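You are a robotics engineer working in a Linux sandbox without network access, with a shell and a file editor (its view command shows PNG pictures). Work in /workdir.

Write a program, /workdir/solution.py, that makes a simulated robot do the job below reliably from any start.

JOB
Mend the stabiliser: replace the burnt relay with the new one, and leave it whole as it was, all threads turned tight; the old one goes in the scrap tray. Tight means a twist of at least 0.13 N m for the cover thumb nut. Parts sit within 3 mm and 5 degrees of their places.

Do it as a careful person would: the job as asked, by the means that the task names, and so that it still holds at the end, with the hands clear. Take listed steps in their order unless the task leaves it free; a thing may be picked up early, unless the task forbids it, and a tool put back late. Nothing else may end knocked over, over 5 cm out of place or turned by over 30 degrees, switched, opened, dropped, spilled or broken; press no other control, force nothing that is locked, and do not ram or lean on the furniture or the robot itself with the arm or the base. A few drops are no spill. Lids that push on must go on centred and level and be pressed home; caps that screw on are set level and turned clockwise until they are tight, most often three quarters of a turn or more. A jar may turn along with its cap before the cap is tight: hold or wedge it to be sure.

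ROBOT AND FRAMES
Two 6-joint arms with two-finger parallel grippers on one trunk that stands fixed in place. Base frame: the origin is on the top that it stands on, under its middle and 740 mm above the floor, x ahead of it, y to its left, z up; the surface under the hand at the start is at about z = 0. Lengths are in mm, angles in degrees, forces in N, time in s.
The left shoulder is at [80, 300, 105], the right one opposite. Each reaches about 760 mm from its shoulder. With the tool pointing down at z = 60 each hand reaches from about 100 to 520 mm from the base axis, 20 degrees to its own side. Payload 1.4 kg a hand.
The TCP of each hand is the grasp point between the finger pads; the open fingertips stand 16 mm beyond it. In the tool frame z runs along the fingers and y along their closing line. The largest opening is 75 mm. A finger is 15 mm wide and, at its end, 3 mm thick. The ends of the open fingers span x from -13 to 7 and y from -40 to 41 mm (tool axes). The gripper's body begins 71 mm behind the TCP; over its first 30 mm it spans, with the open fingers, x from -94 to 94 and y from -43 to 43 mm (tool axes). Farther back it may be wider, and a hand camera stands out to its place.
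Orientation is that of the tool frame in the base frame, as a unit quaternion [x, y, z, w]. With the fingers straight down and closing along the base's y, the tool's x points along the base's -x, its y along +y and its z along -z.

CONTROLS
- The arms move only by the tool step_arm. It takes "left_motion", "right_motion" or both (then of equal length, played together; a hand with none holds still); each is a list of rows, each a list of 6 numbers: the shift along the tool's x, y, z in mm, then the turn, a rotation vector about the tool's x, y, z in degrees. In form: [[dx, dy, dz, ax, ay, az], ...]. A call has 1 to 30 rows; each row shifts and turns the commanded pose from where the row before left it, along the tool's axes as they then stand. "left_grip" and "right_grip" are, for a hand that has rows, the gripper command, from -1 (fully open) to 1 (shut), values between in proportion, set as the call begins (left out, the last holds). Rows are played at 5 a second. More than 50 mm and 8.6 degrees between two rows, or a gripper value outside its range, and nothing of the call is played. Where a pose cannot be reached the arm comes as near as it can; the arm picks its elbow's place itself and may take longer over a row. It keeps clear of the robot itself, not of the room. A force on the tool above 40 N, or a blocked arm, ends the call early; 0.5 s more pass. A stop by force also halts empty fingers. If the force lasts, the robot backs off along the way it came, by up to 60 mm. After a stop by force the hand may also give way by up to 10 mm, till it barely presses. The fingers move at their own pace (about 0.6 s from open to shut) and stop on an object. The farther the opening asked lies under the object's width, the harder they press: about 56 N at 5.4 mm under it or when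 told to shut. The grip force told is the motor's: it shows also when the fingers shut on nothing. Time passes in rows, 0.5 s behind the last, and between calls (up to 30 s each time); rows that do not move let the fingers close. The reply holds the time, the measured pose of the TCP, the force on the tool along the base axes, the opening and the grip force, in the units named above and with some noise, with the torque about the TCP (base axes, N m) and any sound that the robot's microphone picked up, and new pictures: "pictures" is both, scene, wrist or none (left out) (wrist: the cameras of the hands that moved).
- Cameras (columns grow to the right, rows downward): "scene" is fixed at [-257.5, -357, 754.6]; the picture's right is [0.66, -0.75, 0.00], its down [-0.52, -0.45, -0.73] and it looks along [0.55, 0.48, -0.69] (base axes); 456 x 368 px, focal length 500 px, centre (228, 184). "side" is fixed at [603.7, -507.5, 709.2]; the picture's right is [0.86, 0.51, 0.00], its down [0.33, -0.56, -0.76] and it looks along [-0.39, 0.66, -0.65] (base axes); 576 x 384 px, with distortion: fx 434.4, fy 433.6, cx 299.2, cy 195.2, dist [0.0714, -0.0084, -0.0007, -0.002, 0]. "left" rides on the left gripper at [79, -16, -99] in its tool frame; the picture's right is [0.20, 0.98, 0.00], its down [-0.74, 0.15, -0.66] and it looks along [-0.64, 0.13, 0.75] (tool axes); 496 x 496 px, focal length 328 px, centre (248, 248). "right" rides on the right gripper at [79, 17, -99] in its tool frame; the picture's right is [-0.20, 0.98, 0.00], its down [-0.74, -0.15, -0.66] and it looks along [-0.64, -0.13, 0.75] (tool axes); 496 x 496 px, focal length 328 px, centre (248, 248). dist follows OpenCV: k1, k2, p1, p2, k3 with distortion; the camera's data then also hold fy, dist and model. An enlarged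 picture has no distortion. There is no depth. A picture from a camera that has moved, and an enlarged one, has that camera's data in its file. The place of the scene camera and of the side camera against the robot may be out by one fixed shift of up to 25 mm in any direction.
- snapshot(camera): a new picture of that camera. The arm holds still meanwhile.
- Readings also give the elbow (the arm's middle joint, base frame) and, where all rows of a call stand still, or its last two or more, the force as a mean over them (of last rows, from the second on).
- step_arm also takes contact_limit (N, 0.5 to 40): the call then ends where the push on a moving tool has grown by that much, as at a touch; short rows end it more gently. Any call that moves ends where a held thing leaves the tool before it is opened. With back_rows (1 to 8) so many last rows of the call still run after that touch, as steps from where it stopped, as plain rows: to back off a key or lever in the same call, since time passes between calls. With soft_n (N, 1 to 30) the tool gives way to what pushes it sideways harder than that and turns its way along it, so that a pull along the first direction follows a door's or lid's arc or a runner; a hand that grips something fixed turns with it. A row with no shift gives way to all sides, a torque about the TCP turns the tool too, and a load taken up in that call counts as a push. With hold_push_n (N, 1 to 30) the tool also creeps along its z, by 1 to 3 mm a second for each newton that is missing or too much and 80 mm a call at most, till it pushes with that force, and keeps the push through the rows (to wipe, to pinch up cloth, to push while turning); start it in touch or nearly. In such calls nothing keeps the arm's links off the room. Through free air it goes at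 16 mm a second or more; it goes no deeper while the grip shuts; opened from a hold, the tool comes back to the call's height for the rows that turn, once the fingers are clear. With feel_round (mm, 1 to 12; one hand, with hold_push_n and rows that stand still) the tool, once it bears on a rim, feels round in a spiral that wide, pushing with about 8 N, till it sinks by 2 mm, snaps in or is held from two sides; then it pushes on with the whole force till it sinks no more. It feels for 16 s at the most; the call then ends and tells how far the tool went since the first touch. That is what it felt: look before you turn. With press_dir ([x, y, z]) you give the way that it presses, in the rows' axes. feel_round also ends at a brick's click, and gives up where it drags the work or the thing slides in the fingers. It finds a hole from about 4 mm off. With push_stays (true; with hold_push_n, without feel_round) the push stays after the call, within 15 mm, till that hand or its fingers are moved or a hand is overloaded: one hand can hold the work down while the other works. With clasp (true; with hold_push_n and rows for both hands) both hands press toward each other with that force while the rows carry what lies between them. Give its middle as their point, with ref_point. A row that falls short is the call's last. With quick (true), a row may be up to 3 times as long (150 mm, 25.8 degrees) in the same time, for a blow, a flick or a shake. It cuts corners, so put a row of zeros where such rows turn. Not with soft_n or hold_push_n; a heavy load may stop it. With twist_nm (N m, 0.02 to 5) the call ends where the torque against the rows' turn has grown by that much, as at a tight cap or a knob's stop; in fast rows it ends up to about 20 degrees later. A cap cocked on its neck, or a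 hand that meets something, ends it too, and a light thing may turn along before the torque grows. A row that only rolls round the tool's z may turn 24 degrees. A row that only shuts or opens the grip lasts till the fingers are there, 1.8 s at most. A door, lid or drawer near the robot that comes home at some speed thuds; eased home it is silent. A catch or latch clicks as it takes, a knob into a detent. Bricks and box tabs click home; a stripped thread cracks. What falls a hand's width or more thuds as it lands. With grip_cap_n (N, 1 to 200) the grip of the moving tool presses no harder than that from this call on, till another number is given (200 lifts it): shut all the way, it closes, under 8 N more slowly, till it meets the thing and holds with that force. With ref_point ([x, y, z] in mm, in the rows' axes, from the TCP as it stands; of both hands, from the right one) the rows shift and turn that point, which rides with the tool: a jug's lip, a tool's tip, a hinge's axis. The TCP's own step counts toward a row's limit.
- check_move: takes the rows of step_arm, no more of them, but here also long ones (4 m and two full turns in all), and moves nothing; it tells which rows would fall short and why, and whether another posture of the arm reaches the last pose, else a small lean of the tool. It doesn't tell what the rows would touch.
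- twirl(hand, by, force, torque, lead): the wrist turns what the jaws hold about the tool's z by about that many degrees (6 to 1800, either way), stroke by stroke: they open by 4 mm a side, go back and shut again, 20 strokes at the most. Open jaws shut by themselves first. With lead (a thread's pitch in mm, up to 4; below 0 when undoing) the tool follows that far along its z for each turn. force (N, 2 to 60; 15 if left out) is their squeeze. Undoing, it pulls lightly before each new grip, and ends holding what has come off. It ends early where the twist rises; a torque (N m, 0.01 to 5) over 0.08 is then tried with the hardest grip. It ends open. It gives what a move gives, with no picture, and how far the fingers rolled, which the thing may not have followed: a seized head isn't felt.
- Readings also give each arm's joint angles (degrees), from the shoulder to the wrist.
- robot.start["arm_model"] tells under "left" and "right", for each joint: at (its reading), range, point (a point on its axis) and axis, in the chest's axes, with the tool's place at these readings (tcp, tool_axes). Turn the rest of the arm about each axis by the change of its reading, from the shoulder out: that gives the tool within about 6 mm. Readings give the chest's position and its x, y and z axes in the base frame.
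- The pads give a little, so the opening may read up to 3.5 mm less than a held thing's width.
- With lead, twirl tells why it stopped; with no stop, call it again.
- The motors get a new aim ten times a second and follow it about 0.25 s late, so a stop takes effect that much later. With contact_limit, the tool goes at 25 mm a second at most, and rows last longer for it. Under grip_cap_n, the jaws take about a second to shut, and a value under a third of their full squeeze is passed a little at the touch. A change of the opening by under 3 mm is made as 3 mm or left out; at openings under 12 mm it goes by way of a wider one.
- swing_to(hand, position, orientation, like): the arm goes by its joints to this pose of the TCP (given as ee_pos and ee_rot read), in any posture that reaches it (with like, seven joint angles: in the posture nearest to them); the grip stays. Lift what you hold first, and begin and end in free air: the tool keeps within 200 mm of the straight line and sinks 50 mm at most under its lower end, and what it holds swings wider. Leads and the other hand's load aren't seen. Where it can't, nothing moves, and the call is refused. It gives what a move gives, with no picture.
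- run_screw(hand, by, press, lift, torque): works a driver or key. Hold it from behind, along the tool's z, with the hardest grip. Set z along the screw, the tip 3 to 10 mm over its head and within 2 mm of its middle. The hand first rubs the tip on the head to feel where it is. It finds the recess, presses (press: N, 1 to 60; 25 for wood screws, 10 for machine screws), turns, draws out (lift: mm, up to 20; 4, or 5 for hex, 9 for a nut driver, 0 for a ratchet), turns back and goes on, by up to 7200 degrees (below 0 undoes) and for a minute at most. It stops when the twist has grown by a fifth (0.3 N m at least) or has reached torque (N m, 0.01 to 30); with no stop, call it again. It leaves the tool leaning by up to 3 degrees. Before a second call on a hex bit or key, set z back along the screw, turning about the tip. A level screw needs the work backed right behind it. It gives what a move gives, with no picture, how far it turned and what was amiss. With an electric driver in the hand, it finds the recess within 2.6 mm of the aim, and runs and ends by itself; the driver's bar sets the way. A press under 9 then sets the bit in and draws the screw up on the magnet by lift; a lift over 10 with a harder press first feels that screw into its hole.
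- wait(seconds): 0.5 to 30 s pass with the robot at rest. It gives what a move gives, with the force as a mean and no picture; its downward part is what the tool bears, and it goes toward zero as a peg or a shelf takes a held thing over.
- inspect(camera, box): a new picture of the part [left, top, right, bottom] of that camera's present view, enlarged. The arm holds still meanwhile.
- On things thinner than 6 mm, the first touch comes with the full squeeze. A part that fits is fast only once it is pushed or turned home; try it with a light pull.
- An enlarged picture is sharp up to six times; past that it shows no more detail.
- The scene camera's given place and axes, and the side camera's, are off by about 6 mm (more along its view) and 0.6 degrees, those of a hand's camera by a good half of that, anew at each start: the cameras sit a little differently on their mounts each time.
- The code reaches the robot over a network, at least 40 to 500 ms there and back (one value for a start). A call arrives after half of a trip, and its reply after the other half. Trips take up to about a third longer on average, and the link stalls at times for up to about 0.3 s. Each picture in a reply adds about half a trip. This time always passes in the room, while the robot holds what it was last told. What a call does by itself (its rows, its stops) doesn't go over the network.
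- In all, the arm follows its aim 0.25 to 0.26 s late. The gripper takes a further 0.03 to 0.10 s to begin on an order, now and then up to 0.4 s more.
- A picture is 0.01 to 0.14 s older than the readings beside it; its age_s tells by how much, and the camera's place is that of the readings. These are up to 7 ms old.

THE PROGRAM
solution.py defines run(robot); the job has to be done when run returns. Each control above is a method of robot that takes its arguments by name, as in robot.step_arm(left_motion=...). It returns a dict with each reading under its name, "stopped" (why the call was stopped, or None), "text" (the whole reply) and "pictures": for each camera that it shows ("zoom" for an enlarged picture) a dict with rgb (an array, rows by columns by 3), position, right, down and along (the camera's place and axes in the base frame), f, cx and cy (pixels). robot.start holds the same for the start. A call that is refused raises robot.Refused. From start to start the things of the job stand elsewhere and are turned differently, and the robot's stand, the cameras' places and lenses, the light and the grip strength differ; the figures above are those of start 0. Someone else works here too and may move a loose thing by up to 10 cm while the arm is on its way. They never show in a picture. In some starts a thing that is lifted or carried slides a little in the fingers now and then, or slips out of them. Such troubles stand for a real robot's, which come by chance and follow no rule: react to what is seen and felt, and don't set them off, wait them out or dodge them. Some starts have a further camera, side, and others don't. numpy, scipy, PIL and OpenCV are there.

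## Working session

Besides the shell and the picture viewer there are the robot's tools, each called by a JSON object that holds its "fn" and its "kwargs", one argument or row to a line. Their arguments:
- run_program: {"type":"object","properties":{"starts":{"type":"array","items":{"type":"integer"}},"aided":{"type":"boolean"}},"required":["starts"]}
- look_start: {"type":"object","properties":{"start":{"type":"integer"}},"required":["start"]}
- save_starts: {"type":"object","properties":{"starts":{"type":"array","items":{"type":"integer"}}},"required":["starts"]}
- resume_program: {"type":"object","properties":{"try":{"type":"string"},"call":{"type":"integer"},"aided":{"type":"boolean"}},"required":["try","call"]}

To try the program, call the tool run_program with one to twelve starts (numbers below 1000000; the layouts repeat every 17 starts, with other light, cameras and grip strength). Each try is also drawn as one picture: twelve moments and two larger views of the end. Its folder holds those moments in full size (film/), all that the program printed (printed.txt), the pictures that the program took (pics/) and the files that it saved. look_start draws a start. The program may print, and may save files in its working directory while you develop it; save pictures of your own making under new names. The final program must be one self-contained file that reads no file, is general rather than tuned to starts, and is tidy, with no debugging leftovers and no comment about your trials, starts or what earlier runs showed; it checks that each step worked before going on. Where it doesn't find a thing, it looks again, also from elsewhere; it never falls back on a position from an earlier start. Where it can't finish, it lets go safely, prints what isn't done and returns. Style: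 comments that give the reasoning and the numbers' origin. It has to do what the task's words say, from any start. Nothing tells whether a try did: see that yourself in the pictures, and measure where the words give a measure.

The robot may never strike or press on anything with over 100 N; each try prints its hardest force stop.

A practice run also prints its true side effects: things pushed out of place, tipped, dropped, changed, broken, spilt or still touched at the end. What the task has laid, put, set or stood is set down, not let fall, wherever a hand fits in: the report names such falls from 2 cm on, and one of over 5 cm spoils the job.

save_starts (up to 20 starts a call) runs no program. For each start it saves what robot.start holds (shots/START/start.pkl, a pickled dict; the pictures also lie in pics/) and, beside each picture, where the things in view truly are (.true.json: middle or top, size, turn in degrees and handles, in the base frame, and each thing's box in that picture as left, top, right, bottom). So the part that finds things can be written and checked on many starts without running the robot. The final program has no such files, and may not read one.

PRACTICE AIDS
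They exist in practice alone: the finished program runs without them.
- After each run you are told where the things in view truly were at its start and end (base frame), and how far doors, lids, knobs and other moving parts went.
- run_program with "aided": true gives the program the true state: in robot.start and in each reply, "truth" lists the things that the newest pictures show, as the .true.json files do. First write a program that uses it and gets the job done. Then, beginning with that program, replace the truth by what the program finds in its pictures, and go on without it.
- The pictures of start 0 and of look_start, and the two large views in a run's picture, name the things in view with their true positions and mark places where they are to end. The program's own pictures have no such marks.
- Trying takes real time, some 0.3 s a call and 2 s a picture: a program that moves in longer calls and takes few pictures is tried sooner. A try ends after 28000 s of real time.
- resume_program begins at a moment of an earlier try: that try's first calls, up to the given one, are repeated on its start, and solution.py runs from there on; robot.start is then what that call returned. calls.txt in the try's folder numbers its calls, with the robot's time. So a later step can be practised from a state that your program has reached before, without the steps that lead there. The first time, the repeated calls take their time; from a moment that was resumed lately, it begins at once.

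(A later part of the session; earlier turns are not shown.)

```bash
cd /workdir; for s in 165 177; do echo "#### $s"; grep -n -B45 -A8 "in the way of the new relay" runs/065_start$s/log.txt | awk '/check_hold/{n++; if(n>2){ if($5+0>0.8||$6+0>0.8)print; next}} {print}' | cut -c1-170 | tail -32; done
```

```text
#### 165
184-   [329] scrap/set_down/carry_over/check_hold burnt relay 0.58 48 [-16.8   0.1   3.2   0.1  16.5  -0. ]
185-   [330] scrap/set_down/carry_over/check_hold burnt relay 0.58 63 [-6.2 -0.   5.2 -0.1 -4.5  0.1]
188-   lower scrap/set_down (-5, 4, 3) [-0.9 -0.1  0.4] [ 0.7  1.9 -3.2] [1.5 0.  0.2]
189-  set down [ 237.2 -198.7   23.7] 45
190-   [333] scrap/check_tray/confirm tray 1.0 92 [ 1.1 -1.1  0.8 -0.1 -0.1 -0.3]
191-== 8 plug the new relay in call 346 t 538.9 real 666
192-   [334] plug/examine/study new relay 0.78 115 [ 0.7 -1.2 -0.7  0.1  0.2  0. ]
193-   [350] identify left new relay [112.5 119.2   0. ] 0.77 115 [111.8 118.5  17.5] 90
194-   [351] plug/examine/study/confirm new relay 0.76 115 [ 0.6 -1.3 -0.7  0.1  0.2 -0. ]
195-  move new relay right b100 [-0.  -4.9 28.1] [113.3  92.3  17.5]
196-   [352] plug/fetch/pick/confirm new relay 0.92 126 [-0.1 -0.1 -0.1 -0.   0.1  0.3]
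197-   lower plug/fetch/pick (1.5, 6) [-0.2  0.1  0.1] [0.1 1.2 1.2] [ 0.5 -1.1  0.4]
198-   [353] plug/fetch/pick/confirm new relay 0.88 103 [ 0.7 -0.   0.2 -0.1  0.   0.2]
199-   [354] plug/fetch/leave/set_down/carry_over/check_hold new relay 0.94 77 [ 0.4  0.  -0.5 -0.1 -0.4 -0. ]
200-   [355] plug/fetch/leave/set_down/carry_over/check_hold new relay 0.94 77 [ 0.4 -0.  -0.5 -0.1 -0.4 -0. ]
201-   [356] plug/fetch/leave/set_down/carry_over/check_hold new relay 0.94 77 [ 0.4  5.1 10.3 13.9 -0.4 -0.1]
202-   [357] plug/fetch/leave/set_down/carry_over/check_hold new relay 0.94 77 [ 0.4 -1.6  8.3 -0.1 -0.4 -0. ]
210-   [365] plug/fetch/leave/set_down/carry_over/check_hold new relay 0.9 77 [ 0.4  6.2  1.1 13.2 -0.3 -0.1]
211-   [366] plug/fetch/leave/set_down/carry_over/check_hold new relay 0.94 77 [ 0.4 -0.  -0.5 -0.1 -0.4 -0. ]
213-   [368] plug/fetch/leave/set_down/carry_over/check_hold new relay 0.94 77 [ 0.4 -3.1 -0.2 13.9 -0.4 -0.1]
214-   [369] plug/fetch/leave/set_down/carry_over/check_hold new relay 0.94 77 [  0.4 -10.3  -2.4  -0.6  -0.3  -0.1]
219-   [374] plug/fetch/leave/set_down/carry_over/check_hold new relay 0.82 51 [ 0.4 -6.5 -8.5 -7.6 -0.1 -0.2]
220-   [375] plug/fetch/leave/set_down/carry_over/check_hold new relay 0.94 77 [ 0.4  1.6 -9.4 -0.1 -0.4 -0. ]
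221-   [376] plug/fetch/leave/set_down/carry_over/check_hold new relay 0.95 77 [  0.4  -5.4  -9.7 -14.1  -0.4   0. ]
222-   [377] plug/fetch/leave/set_down/carry_over/check_hold new relay 0.92 77 [ 0.4 -2.  -9.4 13.3 -0.3 -0.1]
223-   [378] plug/fetch/leave/set_down/carry_over/check_hold new relay 0.95 77 [  0.4  -8.2 -11.1  -0.1  -0.4  -0. ]
228-   lower plug/fetch/leave/set_down (-5, 4, 3) [ 0.5 -0.  -0.8] [-0.3  0.7 14.4] [ 0.1 -5.9  2.3]
229:Trouble: something is in the way of the new relay. @plug/fetch/leave/w/set_down
233-   [386] s/put_aside/leave/set_down/carry_over/check_hold new relay 0.86 96 [-0.1 16.8 11.   3.4  0.1  0.2]
#### 177
188-   [293] identify left new relay [222.6 227.9   0. ] 0.87 112 [223.5 227.6  17.5] 90
189-   [294] plug/examine/study/confirm new relay 0.9 112 [ 0.7  0.  -0.7  0.  -0.1 -0.1]
190-  move new relay left b90 [-0. -5. 29.] [200.  284.7  17.5]
191-   [295] plug/fetch/pick/confirm new relay 0.82 148 [ 0.9  0.  -0.2 -0.1  0.1 -0.2]
192-   lower plug/fetch/pick (1.5, 6) [0.2 0.2 0.1] [ 0.4  0.6 -0.3] [-0.6  0.3  1.7]
193-   [296] plug/fetch/pick/confirm new relay 0.87 126 [ 0.2 -0.3  0.4 -0.  -0.3 -0.2]
194-   [297] plug/fetch/leave/set_down/carry_over/check_hold new relay 0.92 89 [ 0.3  0.   0.4  0.  -0.1  0.1]
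195-   [298] plug/fetch/leave/set_down/carry_over/check_hold new relay 0.92 89 [ 0.3  0.   0.4  0.  -0.1  0.1]
196-   [299] plug/fetch/leave/set_down/carry_over/check_hold new relay 0.92 89 [  0.3  -7.1  -8.8 -14.   -0.1   0.1]
197-   [300] plug/fetch/leave/set_down/carry_over/check_hold new relay 0.92 89 [ 0.3 -0.  -8.6  0.  -0.1  0.1]
198-   [301] plug/fetch/leave/set_down/carry_over/check_hold new relay 0.92 89 [ 0.3  6.8 -6.7 14.  -0.1  0.1]
201-   [304] plug/fetch/leave/set_down/carry_over/check_hold new relay 0.92 89 [ 0.3 -3.2 -6.7 14.  -0.1  0. ]
205-   [308] plug/fetch/leave/set_down/carry_over/check_hold new relay 0.92 89 [  0.3  -7.1   0.2 -14.   -0.1   0.1]
206-   [309] plug/fetch/leave/set_down/carry_over/check_hold new relay 0.92 89 [ 0.3  0.   0.4  0.  -0.1  0.1]
207-   [310] plug/fetch/leave/set_down/carry_over/check_hold new relay 0.92 88 [ 0.3  6.9  2.3 14.  -0.1  0. ]
208-   [311] plug/fetch/leave/set_down/carry_over/check_hold new relay 0.92 89 [  0.3 -17.    0.2 -14.   -0.1   0.1]
209-   [312] plug/fetch/leave/set_down/carry_over/check_hold new relay 0.92 89 [  0.3 -10.    0.4   0.   -0.1   0.1]
215-   [318] plug/fetch/leave/set_down/carry_over/check_hold new relay 0.92 89 [ 0.3  0.1  9.4  0.  -0.1  0.1]
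216-   [319] plug/fetch/leave/set_down/carry_over/check_hold new relay 0.92 89 [ 0.3  6.9 11.3 14.  -0.1  0.1]
218-   [321] plug/fetch/leave/set_down/carry_over/check_hold new relay 0.92 89 [ 0.3 -9.9  9.4  0.  -0.1  0.1]
219-   [322] plug/fetch/leave/set_down/carry_over/check_hold new relay 0.91 89 [ 0.3 -3.1 11.3 14.  -0.1  0. ]
221-   [324] plug/fetch/leave/set_down/carry_over/check_hold new relay 0.92 89 [  0.3 -19.9   9.4   0.   -0.1   0.1]
222-   [325] plug/fetch/leave/set_down/carry_over/check_hold new relay 0.91 89 [  0.3 -13.1  11.3  14.   -0.1   0. ]
223-   ! 765.2 stopped in row 1 (left hand): the force on the tool passed its limit at 44 N (the readings are from after the stop); the  plug/fetch/leave/set_down/lower
224-   lower plug/fetch/leave/set_down (-5, 4, 3) [-0.1 -0.4  0. ] [-0.   0.4 26. ] [-1.2 -1.8 -1.7]
225:Trouble: something is in the way of the new relay. @plug/fetch/leave/w/set_down
227-   [327] s/put_aside/leave/set_down/carry_over/check_hold new relay 0.92 104 [-0.1 15.6  0.1  0.9  0.2 -0.1]
228-   [328] s/put_aside/leave/set_down/carry_over/check_hold new relay 0.92 104 [ -0.1   8.  -12.9 -13.1   0.2  -0.1]
229-   [329] s/put_aside/leave/set_down/carry_over/check_hold new relay 0.92 104 [-0.1 15.5 -8.9  0.9  0.2 -0.1]
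230-   [330] s/put_aside/leave/set_down/carry_over/check_hold new relay 0.92 104 [-0.  21.9 -3.3 14.9  0.2 -0.2]
231-   [331] s/put_aside/leave/set_down/carry_over/check_hold new relay 0.92 104 [ -0.1  -2.  -12.9 -13.1   0.2  -0.1]
232-   [332] s/put_aside/leave/set_down/carry_over/check_hold new relay 0.92 104 [-0.1  5.6 -8.9  0.9  0.2 -0.1]
```

```bash
cd /workdir && grep -v "check_hold\|stroke" runs/065_start174/log.txt | awk '/== 2/{f=1} /== 3/{f=0} /== 10/{f=1} f' | cut -c1-170 | head -50; grep leaflet runs/065_start174/log.txt | head -4
```

```text
== 2 undo the first nut call 92 t 132.2 real 121
   [165] undo/confirm cover 0.89 152 [-0.5  0.7 -0.6  0.2 -0.  -0.1]
   [166] undo/confirm cover 0.9 156 [-0.2  0.1 -0.6  0.2  0.   0. ]
   ! 239.2  thud undo/put_aside/leave/set_down/carry_over/go
DROP first nut o/put_aside/leave/set_down/carry_over/go [336.5 189.8 135.8]
Trouble: the first nut slipped out of the fingers. @>/undo/put_aside/leave/w/set_down/carry_over/go/follow/trace/play/play
   [193] identify scene cover [236.   14.7  45.6] 0.92 203 [253.4   9.8  83.8] 0
   [194] recover/find_again/find/study/confirm cover 0.91 193 [-1.2  0.4 -0.3  0.   0.2 -0.1]
  found cover 256.1 [252.5  10.1  83.8] 0 truth ([253.0, 10.0, 99.0], -90.0, 0)
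   [368] identify scene first nut [364.  170.7   0. ] 0.79 77 [367.6 171.1  11.2] 90
   [369] recover/find_again/find/study first nut 0.92 65 [ 0.5  1.2  1.2 -0.6  0.1  0. ]
   [384] identify left first nut [367.6 171.1   0. ] 0.97 63 [368.5 172.7  11.2] 90
   [385] recover/find_again/find/study/confirm first nut 0.92 63 [ 0.5  0.   0.  -0.1  0.   0. ]
  found first nut 265.3 [368.5 172.7  11.2] 16 truth 
== 10 tighten the first nut call 511 t 756.4 real 921
Trouble: the first nut lies where no hand can take it. @<lambda>/screw_on/fetch/w/next_move
   [785] identify scene cover [236.   14.7  45.6] 0.88 193 [253.2  10.   83.8] 0
   [786] recover/find_again/find/study/confirm cover 0.89 182 [-1.4 -0.1 -0.3  0.   0.1 -0. ]
  found cover 793.7 [252.    9.9  83.8] 0 truth ([253.0, 10.0, 99.0], -90.0, 0)
   [960] identify scene first nut [364.  170.7   0. ] 0.77 75 [367.8 171.1  11.2] 90
   [961] recover/find_again/find/study first nut 0.89 68 [ 0.5  1.8  0.8 -1.   0.1  0. ]
   [976] identify left first nut [367.8 171.1   0. ] 0.88 67 [368.  173.1  11.2] 90
   [977] recover/find_again/find/study/confirm first nut 0.9 68 [ 0.4  1.7  0.7 -1.   0.1  0. ]
  found first nut 802.7 [368.  173.   11.2] 16 truth 
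Trouble: the first nut lies where no hand can take it. @<lambda>/screw_on/fetch/w/next_move
   [1004] identify scene cover [236.   14.7  45.6] 0.89 193 [253.2  10.1  83.8] 0
   [1005] recover/find_again/find/study/confirm cover 0.88 168 [-1.4  0.  -0.1  0.   0.2  0. ]
  found cover 834.9 [252.   10.1  83.8] 0 truth ([253.0, 10.0, 99.0], -90.0, 0)
   [1179] identify scene first nut [364.  170.7   0. ] 0.8 75 [367.9 171.1  11.2] 90
   [1180] recover/find_again/find/study first nut 0.85 66 [ 0.3  1.1  0.6 -0.9  0.2  0. ]
   [1195] identify left first nut [367.9 171.1   0. ] 0.88 66 [368.1 172.5  11.2] 90
   [1196] recover/find_again/find/study/confirm first nut 0.89 66 [ 0.2  0.   0.  -0.   0.1  0. ]
  found first nut 843.6 [368.1 172.5  11.2] 16 truth 
Trouble: the first nut lies where no hand can take it. @<lambda>/screw_on/fetch/w/next_move
   [1223] identify scene cover [236.   10.7  45.6] 0.9 193 [253.2  10.   83.8] 0
   [1224] recover/find_again/find/study/confirm cover 0.87 173 [-1.3 -0.  -0.2 -0.   0.1 -0. ]
  found cover 874.5 [252.   10.   83.8] 0 truth ([253.0, 10.0, 99.0], -90.0, 0)
   [1398] identify scene first nut [364.  170.7   0. ] 0.75 77 [367.4 171.2  11.2] 90
   [1399] recover/find_again/find/study first nut 0.91 66 [ 0.4  1.5  1.2 -1.1  0.2  0. ]
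   [1414] identify left first nut [367.4 171.2   0. ] 0.91 64 [368.2 173.1  11.2] 90
   [1415] recover/find_again/find/study/confirm first nut 0.89 66 [ 0.4  1.4  1.2 -1.1  0.1  0. ]
  found first nut 883.4 [368.2 173.   11.2] 16 truth 
Trouble: the first nut lies where no hand can take it. @<lambda>/screw_on/fetch/w/next_move
   [1442] identify scene cover [236.   14.7  45.6] 0.91 193 [253.2  10.1  83.8] 0
   [1443] recover/find_again/find/study/confirm cover 0.89 182 [-1.4  0.1 -0.1  0.   0.2 -0.1]
  found cover 916.5 [252.   10.1  83.8] 0 truth ([253.0, 10.0, 99.0], -90.0, 0)
   [1617] identify scene first nut [364.  170.7   0. ] 0.76 77 [367.4 171.2  11.2] 90
   [1618] recover/find_again/find/study first nut 0.91 67 [ 0.7  1.5  1.4 -1.   0.2  0.1]
   [1633] identify left first nut [367.4 171.2   0. ] 0.91 65 [368.3 173.1  11.2] 90
   [1634] recover/find_again/find/study/confirm first nut 0.91 67 [ 0.8  1.5  1.4 -0.8  0.1  0.1]
  leaflet [497.4  71.   -0. ] -72 truth ([500.0, 74.0, 133.0], -75.0, 0)
  leaflet [499.4  72.7   2.6] -75 truth ([500.0, 74.0, 133.0], -75.0, 0)
```

```bash
cd /workdir && cat src/[a-y]_*.py > solution.py && wc -l solution.py src/*.py && awk 'length>120' solution.py | wc -l && diff -r src old/src_064 && echo same && ls runs | tail -15
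```

```text
  2331 solution.py
   103 src/a_geom.py
   256 src/b_vision.py
   219 src/c_shapes.py
    69 src/d_chain.py
   101 src/e_room.py
   460 src/f_arm.py
   388 src/g_eyes.py
   337 src/h_hands.py
   398 src/k_job.py
   146 src/z_dbg.py
  4808 total
0
same
063_start163
063_start164
064_start155
065_start165
065_start166
065_start167
065_start168
065_start169
065_start170
065_start171
065_start172
065_start173
065_start174
065_start176
065_start177
```

```bash
cd /workdir && cat src/h_hands.py
```

```text
# ---------------------------------------------------------------- handling

def relay_grasps():
    """A relay is taken by either pair of faces, from its top or at any slant. Best is a grasp whose
    TCP is 5 mm short of the axis, 29 mm up the case: the fingertips then stay off the table when it
    lies. The others are for cramped places, and cost a fee; all have 7 mm of the case at least."""
    kinds = np.array([(29, 5, 0), (16, 5, 2), (26, 13, 2), (26, 22, 4), (40, 22, 6), (10, 22, 6)], float)
    yaw, slant, kind = grid(range(0, 360, 90), range(-180, 180, 10), range(len(kinds)))
    height, short, fee = kinds[kind.astype(int)].T
    grasps = tool_pose(vector(z=height), yaw, slant) @ shift(z=-short)
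    firm = (fee < 6) | (abs(place(grasps @ shift(z=16))[:, 2] - RELAY_TOP / 2) < RELAY_TOP / 2 - 7)
    return grasps[firm], fee[firm]


def nut_grasps():
    """A nut is taken across its rim, best with the fingertips 3 mm over its underside. One that has
    fallen over is taken at a slant, if need be by the very tips or their corners."""
    slant, kind = grid(range(-180, 180, 5), range(4))
    across, short, fee = np.array([(0, 10.5, 0), (0, 13.5, 1), (3, 15, 2), (-3, 15, 2)])[kind.astype(int)].T
    return tool_pose(8.5 * EZ, 0, slant) @ shift(across, 0, -short), fee


# Grasps are poses of the tool in the thing's own axes. The wrist can't point straight down at the
# height to which the cover has to be lifted, so its handle is taken at a slant.
GRASPS = {"cover": (tool_pose(146 * EZ, *grid((-90, 90), range(0, 51, 5))), 0),
          **dict.fromkeys(NUTS, nut_grasps()),
          **dict.fromkeys(("new relay", "burnt relay"), relay_grasps())}
# Heights of a part over its place: where it is clear of everything, where it first meets what it
# fits into, and below which it must have gone in, even if the arm's gears yield by 3 mm.
HEIGHTS = {"cover": (125, 27, 3), **dict.fromkeys(NUTS, (32, 11, 8)),
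           **dict.fromkeys(("new relay", "burnt relay"), (50, 14, 6.5))}
# How hard a part is pushed into each thing: pins need up to 10 N, and the holder is light.
PUSH = {"chassis": 12, "cover": 5, "holder": 4}
# A part goes in from about 1.2 mm off, and the aim may err by 3. So where it doesn't go in, it is
# aimed again, and then on two rings around that aim, from side to side.
SEARCH = np.vstack([np.zeros((2, 3)), 1.6 * bearing(np.arange(6) * 180 + np.arange(6) // 2 * 60),
                    3.1 * bearing(np.arange(12) * 150)])


class Hands(Eyes):
    """Picks things up, sets them down and puts them into each other."""

    def hold(self, arm, name, grasp):
        arm.held, arm.grasp = name, grasp
        arm.load = carry_balls(inv(grasp), balls_of(BOXES[name], 25 if name == "cover" else 8))
        self.room.take(name)
        self.carried.add(name)

    def let_go(self, arm):
        name = arm.held
        self.room.put(name, self.home(name) if name in self.fitted else arm.T @ inv(arm.grasp))
        arm.empty()
        arm.rest(3, grip=GRIPS[name][1])

    def check_hold(self, arm):
        """Finds how the thing sits in the fingers now. The pads fix its middle and its faces, but
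        it can turn between them and slide as far as their tips."""
        def fit(grasp, mm, degrees):
            A = np.kron(np.eye(2), grasp[:3, :3])
            A[:3, 3:] = np.cross(place(grasp), A[:3, :3].T).T * np.pi / 180
            spread = A @ np.diag([mm, 0.5, mm, 0.6, degrees, 0.6]) ** 2 @ A.T
            return fit_edges([view], SHAPES[name], view.tool @ inv(grasp), spread, mm > 1)

        name = arm.held
        view = self.close_up(arm, name, arm.T @ inv(arm.grasp), 3)
        same, near = fit(arm.grasp, 1, 1.2), fit(arm.grasp, 4, 7)
        best = near if near.merit > same.merit + 0.12 else same
        # A nut is so small that it also fits in false poses; it is sought farther only if need be.
        if name not in NUTS or best.merit < 0.45:
            x, z, angle = grid((-9, 0, 9), (0, -10, -20), (-14, 0, 14))
            fits = [fit(grasp, 4, 7) for grasp in arm.grasp @ shift(x, 0, z) @ spin(y=angle)]
            far = max(fits, key=lambda fit: fit.evidence)
            best = far if far.merit > max(best.merit + 0.12, 0.6) else best
        if best.merit > 0.45:
            self.hold(arm, name, inv(best.T) @ view.tool)

    def pick(self, arm, name, grasp):
        """Comes down on the thing, looks at it from there and shuts the jaws on it."""
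        self.park(self.other(arm))
        arm.go(arm.nearest(shift(z=40) @ self.room[name] @ grasp), grip=GRIPS[name][1])
        T = self.confirm(arm, name) @ grasp
        arm.move(shift(z=30) @ T, tries=1)
        arm.move(shift(z=13) @ T, tries=1)
        if arm.lower(T, 1.5, 6) > 4:
            raise Lost(name, "was in the fingers' way")
        T = self.confirm(arm, name, 1.0, 1.0) @ grasp
        arm.rest(3, grip=0, grip_cap_n=200)
        if abs(arm.opening - GRIPS[name][0]) > 3:
            raise Lost(name, f"isn't between the jaws, which read {arm.opening:.0f} mm")
        # The jaws have centred it and squared it up.
        self.hold(arm, name, grasp @ screw(unscrew(inv(T) @ arm.T) * [1, 0, 1, 0, 1, 0]))

    def lift(self, arm, by=40.0):
        """Straight up. With a load it goes in stages, each of which steers it back over its place."""
        start = arm.T
        for z in [z for z in (8, 16, 26, 40, 60, 90) if z < by - 5 and arm.held] + [by]:
            arm.move(shift(z=z) @ start, tries=1, mm=10)
            # The first stage may go into winding the joints up. No part weighs as much as 10 N.
            if arm.held and z > 8 and arm.force[2] < -10 and arm.T[2, 3] < start[2, 3] + z / 4:
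                name = arm.held
                arm.lean(-z * EZ)
                self.let_go(arm)
                raise Lost(name, "is caught on something")

    def carry_over(self, arm, goal, height):
        self.park(self.other(arm))
        arm.go(arm.nearest(shift(z=height) @ goal @ arm.grasp), 0.7)
        self.check_hold(arm)

    def set_down(self, arm, goal):
        """Lowers what the hand holds to the pose goal until it rests, and lets go."""
        name = arm.held
        self.carry_over(arm, goal, 40)
        arm.move(shift(z=12) @ goal @ arm.grasp, tries=1)
        if arm.lower(goal @ arm.grasp, -5, 4, 3) > 8:
            raise Stuck(f"something is in the way of the {name}")
        self.let_go(arm)
        self.room.put(name, settled(name, goal, self.room[name]))
        self.lift(arm)

    def insert(self, arm, base, local):
        """Lowers what the hand holds into its place local on the thing base, and returns that
        pose as the hand's camera sees it."""
        name = arm.held
        clear, rim, inside = HEIGHTS[name]
        self.carry_over(arm, self.room[base] @ local, clear)
        goal = self.confirm(arm, base) @ local
        for k, offset in enumerate(SEARCH):
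            arm.move(shift(z=rim + 14) @ pose(offset) @ goal @ arm.grasp, mm=10)
            self.check_hold(arm)
            goal = self.confirm(arm, base, *(3, 3) if k else (1, 1)) @ local
            if arm.lower(pose(offset) @ goal @ arm.grasp, inside, PUSH[base], rim) <= inside:
                return goal
        raise Stuck(f"the {name} doesn't go in")

    # -- choosing grasps and places

    def costs(self, arm, name, places, grasps):
        """What speaks against each grasp of the thing at each of these places."""
        tools = places[:, None] @ grasps
        usable = abs(tools[..., 2, 1]) < (0.3 if "relay" in name else 0.55)
        usable &= tools[..., 2, 2] < (-0.6 if name in NUTS else -0.3)
        cost = np.full(usable.shape, np.inf)
        cost[usable] = arm.cost(tools[usable], GRIPS[name][1], (name,))
        # Nothing may stand between the thing and the open fingers either, as a stud might.
        usable = np.isfinite(cost)
        shut = carry_balls(tools[usable], arm.hand(GRIPS[name][0] + 3))
        cost[usable] += np.where(self.room.gap(shut, (name, "table")) > 0, 0, np.inf)
        return cost

    def rests(self, name, step):
        """Free places on the table for the thing, and how much each is in the way of other work.
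        The cover has few places to go to, so the other things leave one of them free."""
        stance = stances(name)[0]
        radius = norm(carry(stance, corners(*BOXES[name][0]))[:, :2], axis=1).max()
        x, y = grid(np.arange(100, 501, step), np.arange(-500, 501, step))
        space = self.room.gap(np.c_[x, y, np.full((len(x), 2), (20, radius))][:, None], (name, "table"))
        if name != "cover" and "cover" in self.fitted:
            space = np.minimum(space, norm(vector(x, y) - self.spared, axis=1) - radius - size("cover"))
        free = space > 25
        places = shift(x[free], y[free])[:, None] @ spin(z=np.arange(0, 360, 20)) @ stance
        return places.reshape(-1, 4, 4), np.repeat(np.maximum(size(name) / 2 + 75 - space[free], 0) / 25, 18)

    def put_aside(self, arm):
        """Sets what the hand holds on the table, or the new relay in its holder."""
        name = arm.held
        rests, cramped = self.rests(name, 50)
        ways, falls, ends = layings(name)
        places = (rests[:, None] @ ways).reshape(-1, 4, 4)
        cost = np.add.outer(cramped, falls / 4 + 10 * (ends > 0)).ravel()
        if name == "new relay":
            places, cost = np.concatenate([places, self.stands()]), np.r_[cost, np.full(24, -1)]
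        cost += self.costs(arm, name, places, arm.grasp[None])[:, 0]
        cost += norm(arm.solve(places @ arm.grasp)[0] - arm.q, axis=1) / 100
        if not np.isfinite(cost.min()):
            raise Stuck(f"there is no place for the {name}")
        self.leave(arm, places[cost.argmin()])

    def leave(self, arm, goal):
        """Leaves what the hand holds at that pose, and sees how it has come to rest."""
        name = arm.held
        if name == "new relay" and goal[2, 2] > 0.99:
            self.stand_up(arm, inv(self.room["holder"]) @ goal)
        else:
            self.set_down(arm, goal)
        if "relay" in name or goal[2, 2] < 0.99:
            self.examine(name, arm)
        else:
            self.confirm(arm, name)

    def cost_table(self, name, places, wanted):
        """The costs by place, arm and grasp, for the grasps that are wanted of each arm."""
        cost = np.full((len(places),) + wanted.shape, np.inf)
        for k, arm in enumerate(self.arms):
            cost[:, k, wanted[k]] = self.costs(arm, name, places, GRASPS[name][0][wanted[k]])
        return cost

    def next_move(self, name, toll):
        """The arm and grasp that the thing is to be taken with, and where it then has to be set
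        down to be taken anew (None if it needn't). toll(arm, grasps) tells what speaks against
        holding it so in the end. The plan is made backward from there: the new relay may be stood
        in its holder, twice if need be, and before that anything may be turned on the table. There
        a hand turns a thing by 80 degrees at most, so a nut on its head goes by way of its rim."""
        grasps, fees = GRASPS[name]
        ahead = np.array([toll(arm, grasps) for arm in self.arms]) + fees
        every = np.ones(ahead.shape, bool)
        alike = self.room[name] @ spin(z=np.arange(0, 360, 10 if name in NUTS else 360))
        takes = self.cost_table(name, alike, every)
        here, stops = takes.min(0), np.zeros(ahead.shape + (4, 4))

        def stop_at(places, cost, wanted):
            through = self.cost_table(name, places, wanted) + fees + cost[:, None, None] + 3
            better = through.min(0, initial=np.inf) < ahead
            if better.any():
                stops[better], ahead[better] = places[through.argmin(0)[better]], through.min(0)[better]

        def onward(places):
            return (self.cost_table(name, places, np.isfinite(ahead)) + ahead).min((1, 2))

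        if name == "new relay":
            # Its key is read while it stands in the holder, so it has to have been there.
            for unread in self.room[name][2, 2] < 0.99, False:
                if unread or (here + ahead).min() > 15:
                    cost = onward(self.stands())
                    ahead += np.inf if unread else 0
                    stop_at(self.stands(), cost, every)
        (rests, cramped), (ways, falls, ends) = self.rests(name, 100), layings(name)
        detour = cramped / 2 + norm(place(rests) - place(self.room[name]), axis=1) / 150
        for end in np.unique(ends):
            if (here + ahead).min() > 15:
                rest = onward(rests @ ways[end]) + detour
                good, wanted = np.isfinite(rest), np.isfinite(here) | (end < ends[-1])
                for way, fall in zip(ways[ends == end], falls[ends == end]):
                    if fall < 1 or (here + ahead).min() > 25:
                        stop_at(rests[good] @ way, rest[good] + fall / 4, wanted)
        k, g = np.unravel_index((here + ahead).argmin(), here.shape)
        if not np.isfinite(here + ahead)[k, g]:
            raise Lost(name, "lies where no hand can take it")
        self.room.put(name, alike[takes[:, k, g].argmin()])
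        return self.arms[k], grasps[g], stops[k, g] if stops[k, g].any() else None

    def hindrance(self, name, places):
        """What speaks against the best grasp of the thing at each of these places."""
        grasps, fees = GRASPS[name]
        return np.min([self.costs(arm, name, places, grasps) + fees for arm in self.arms], (0, 2))

    def pushes(self, name):
        """Ways to push a lying relay over the table, by its top or its sides: their cost, the arm,
        the hand's pose with the fingertips 17 mm behind that face, and the relay's shift."""
        T = self.room[name]
        axis, side, balls = unit(T[:3, 2] * [1, 1, 0]), unit(np.cross(T[:3, 2], EZ)), balls_of(BOXES[name], 8)
        for back, half in (axis, RELAY_TOP / 2), (side, 17.5), (-side, 17.5):
            tip = middle(name, T) + (half + 17) * back - 5 * EZ
            tools = tool_pose(tip, *grid(range(0, 360, 15), range(0, 41, 8), range(-180, 180, 15))) @ shift(z=-16)
            # The fingertips' front or either side has to lie square to the face.
            tools = tools[abs(wrap(heading(tools[:, :3, 1]) - heading(back), 90)) < 12]
            starts = [arm.cost(tools, 0) for arm in self.arms]
            for way in bearing(heading(-back) + np.array([0, 12, -12])):
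                for run in range(15, 121, 15):
                    end = pose(run * way) @ T
                    inland = 60 < end[0, 3] < 560 and abs(end[1, 3]) < 560
                    if not inland or self.room.gap(carry_balls(end, balls), (name, "table")) < -3:
                        break
                    there = self.hindrance(name, end[None])[0] + run / 100
                    for arm, start in zip(self.arms, starts):
                        for k in np.argsort(start)[:min(10, np.isfinite(start).sum())] if there < 9 else ():
                            along = pose(np.outer(np.linspace(0, run + 12, 5), way)) @ tools[k]
                            yield there + start[k] + arm.cost(along, 0, (name,)).max(), arm, tools[k], run * way

    def push_free(self, name):
        """Where a relay lies too cramped to be taken well, shut fingers push it into the open."""
        T = self.room[name]
        if "relay" not in name or abs(T[2, 2]) > 0.1 or middle(name, T)[2] > 20:
            return
        now = self.hindrance(name, T[None])[0]
        cost, *plan = min(self.pushes(name) if now > 9 else (), key=lambda plan: plan[0], default=(np.inf,))
        if cost >= now + 3:
            return
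        arm, tool, way = plan
        self.park(self.other(arm))
        arm.go(arm.nearest(shift(z=40) @ tool), grip=0)
        tool = self.confirm(arm, name) @ inv(T) @ tool
        arm.move(shift(z=30) @ tool, tries=1)
        if arm.lower(tool, 1.5, 6) > 4:
            raise Lost(name, "was in the fingers' way")
        arm.move(pose(way + 12 * unit(way)) @ tool, tries=2, mm=8)
        self.put(name, pose(way) @ self.room[name])
        arm.move(pose(way) @ tool, tries=1)
        self.lift(arm)
        self.study(name, arm)

    def fetch(self, name, toll):
        """Returns the arm that holds the thing, free of everything, in a grasp that toll allows."""
        for _ in range(6):
            self.push_free(name)
            arm, grasp, stop = self.next_move(name, toll)
            self.pick(arm, name, grasp)
            self.fitted.discard(name)
            within = self.room.gap(arm.bulk_now()[4], ("table", "holder")) < 0
            self.lift(arm, max(40, within * HEIGHTS[name][0]))
            if stop is None:
                return arm
            self.leave(arm, stop)
        raise Stuck(f"the {name} can't be got into the right grasp")

    def empty_hands(self):
        for arm in self.arms:
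            if arm.held:
                self.put_aside(arm)

    def examine(self, name, first=None):
        if name == "new relay" and self.room[name][2, 2] > 0.99:
            self.read_key(name, first)
        else:
            self.study(name, first)

    def stand_up(self, arm, local):
        name, goal = arm.held, self.insert(arm, "holder", local)
        arm.lower(goal @ arm.grasp, -3, 4, 3)
        self.let_go(arm)
        self.room.put(name, settled(name, self.room["holder"] @ local, self.room[name]))
        self.lift(arm)

    def retreat(self):
        """Takes the hands out of the work and parks them. They keep what they have lifted."""
        for arm in sorted(self.arms, key=lambda arm: not arm.held):
            arm.ease()
            if arm.held in self.fitted:
                self.let_go(arm)
            elif not arm.held and arm.opening > 3:
                arm.rest(3, grip=max(arm.opening + 10, 38))
        for arm in self.arms:
            if arm.gap(arm.q) < 20:
                self.lift(arm, HEIGHTS[arm.held][0] if arm.held else 40)
        self.park_both(self.arms[0])
```

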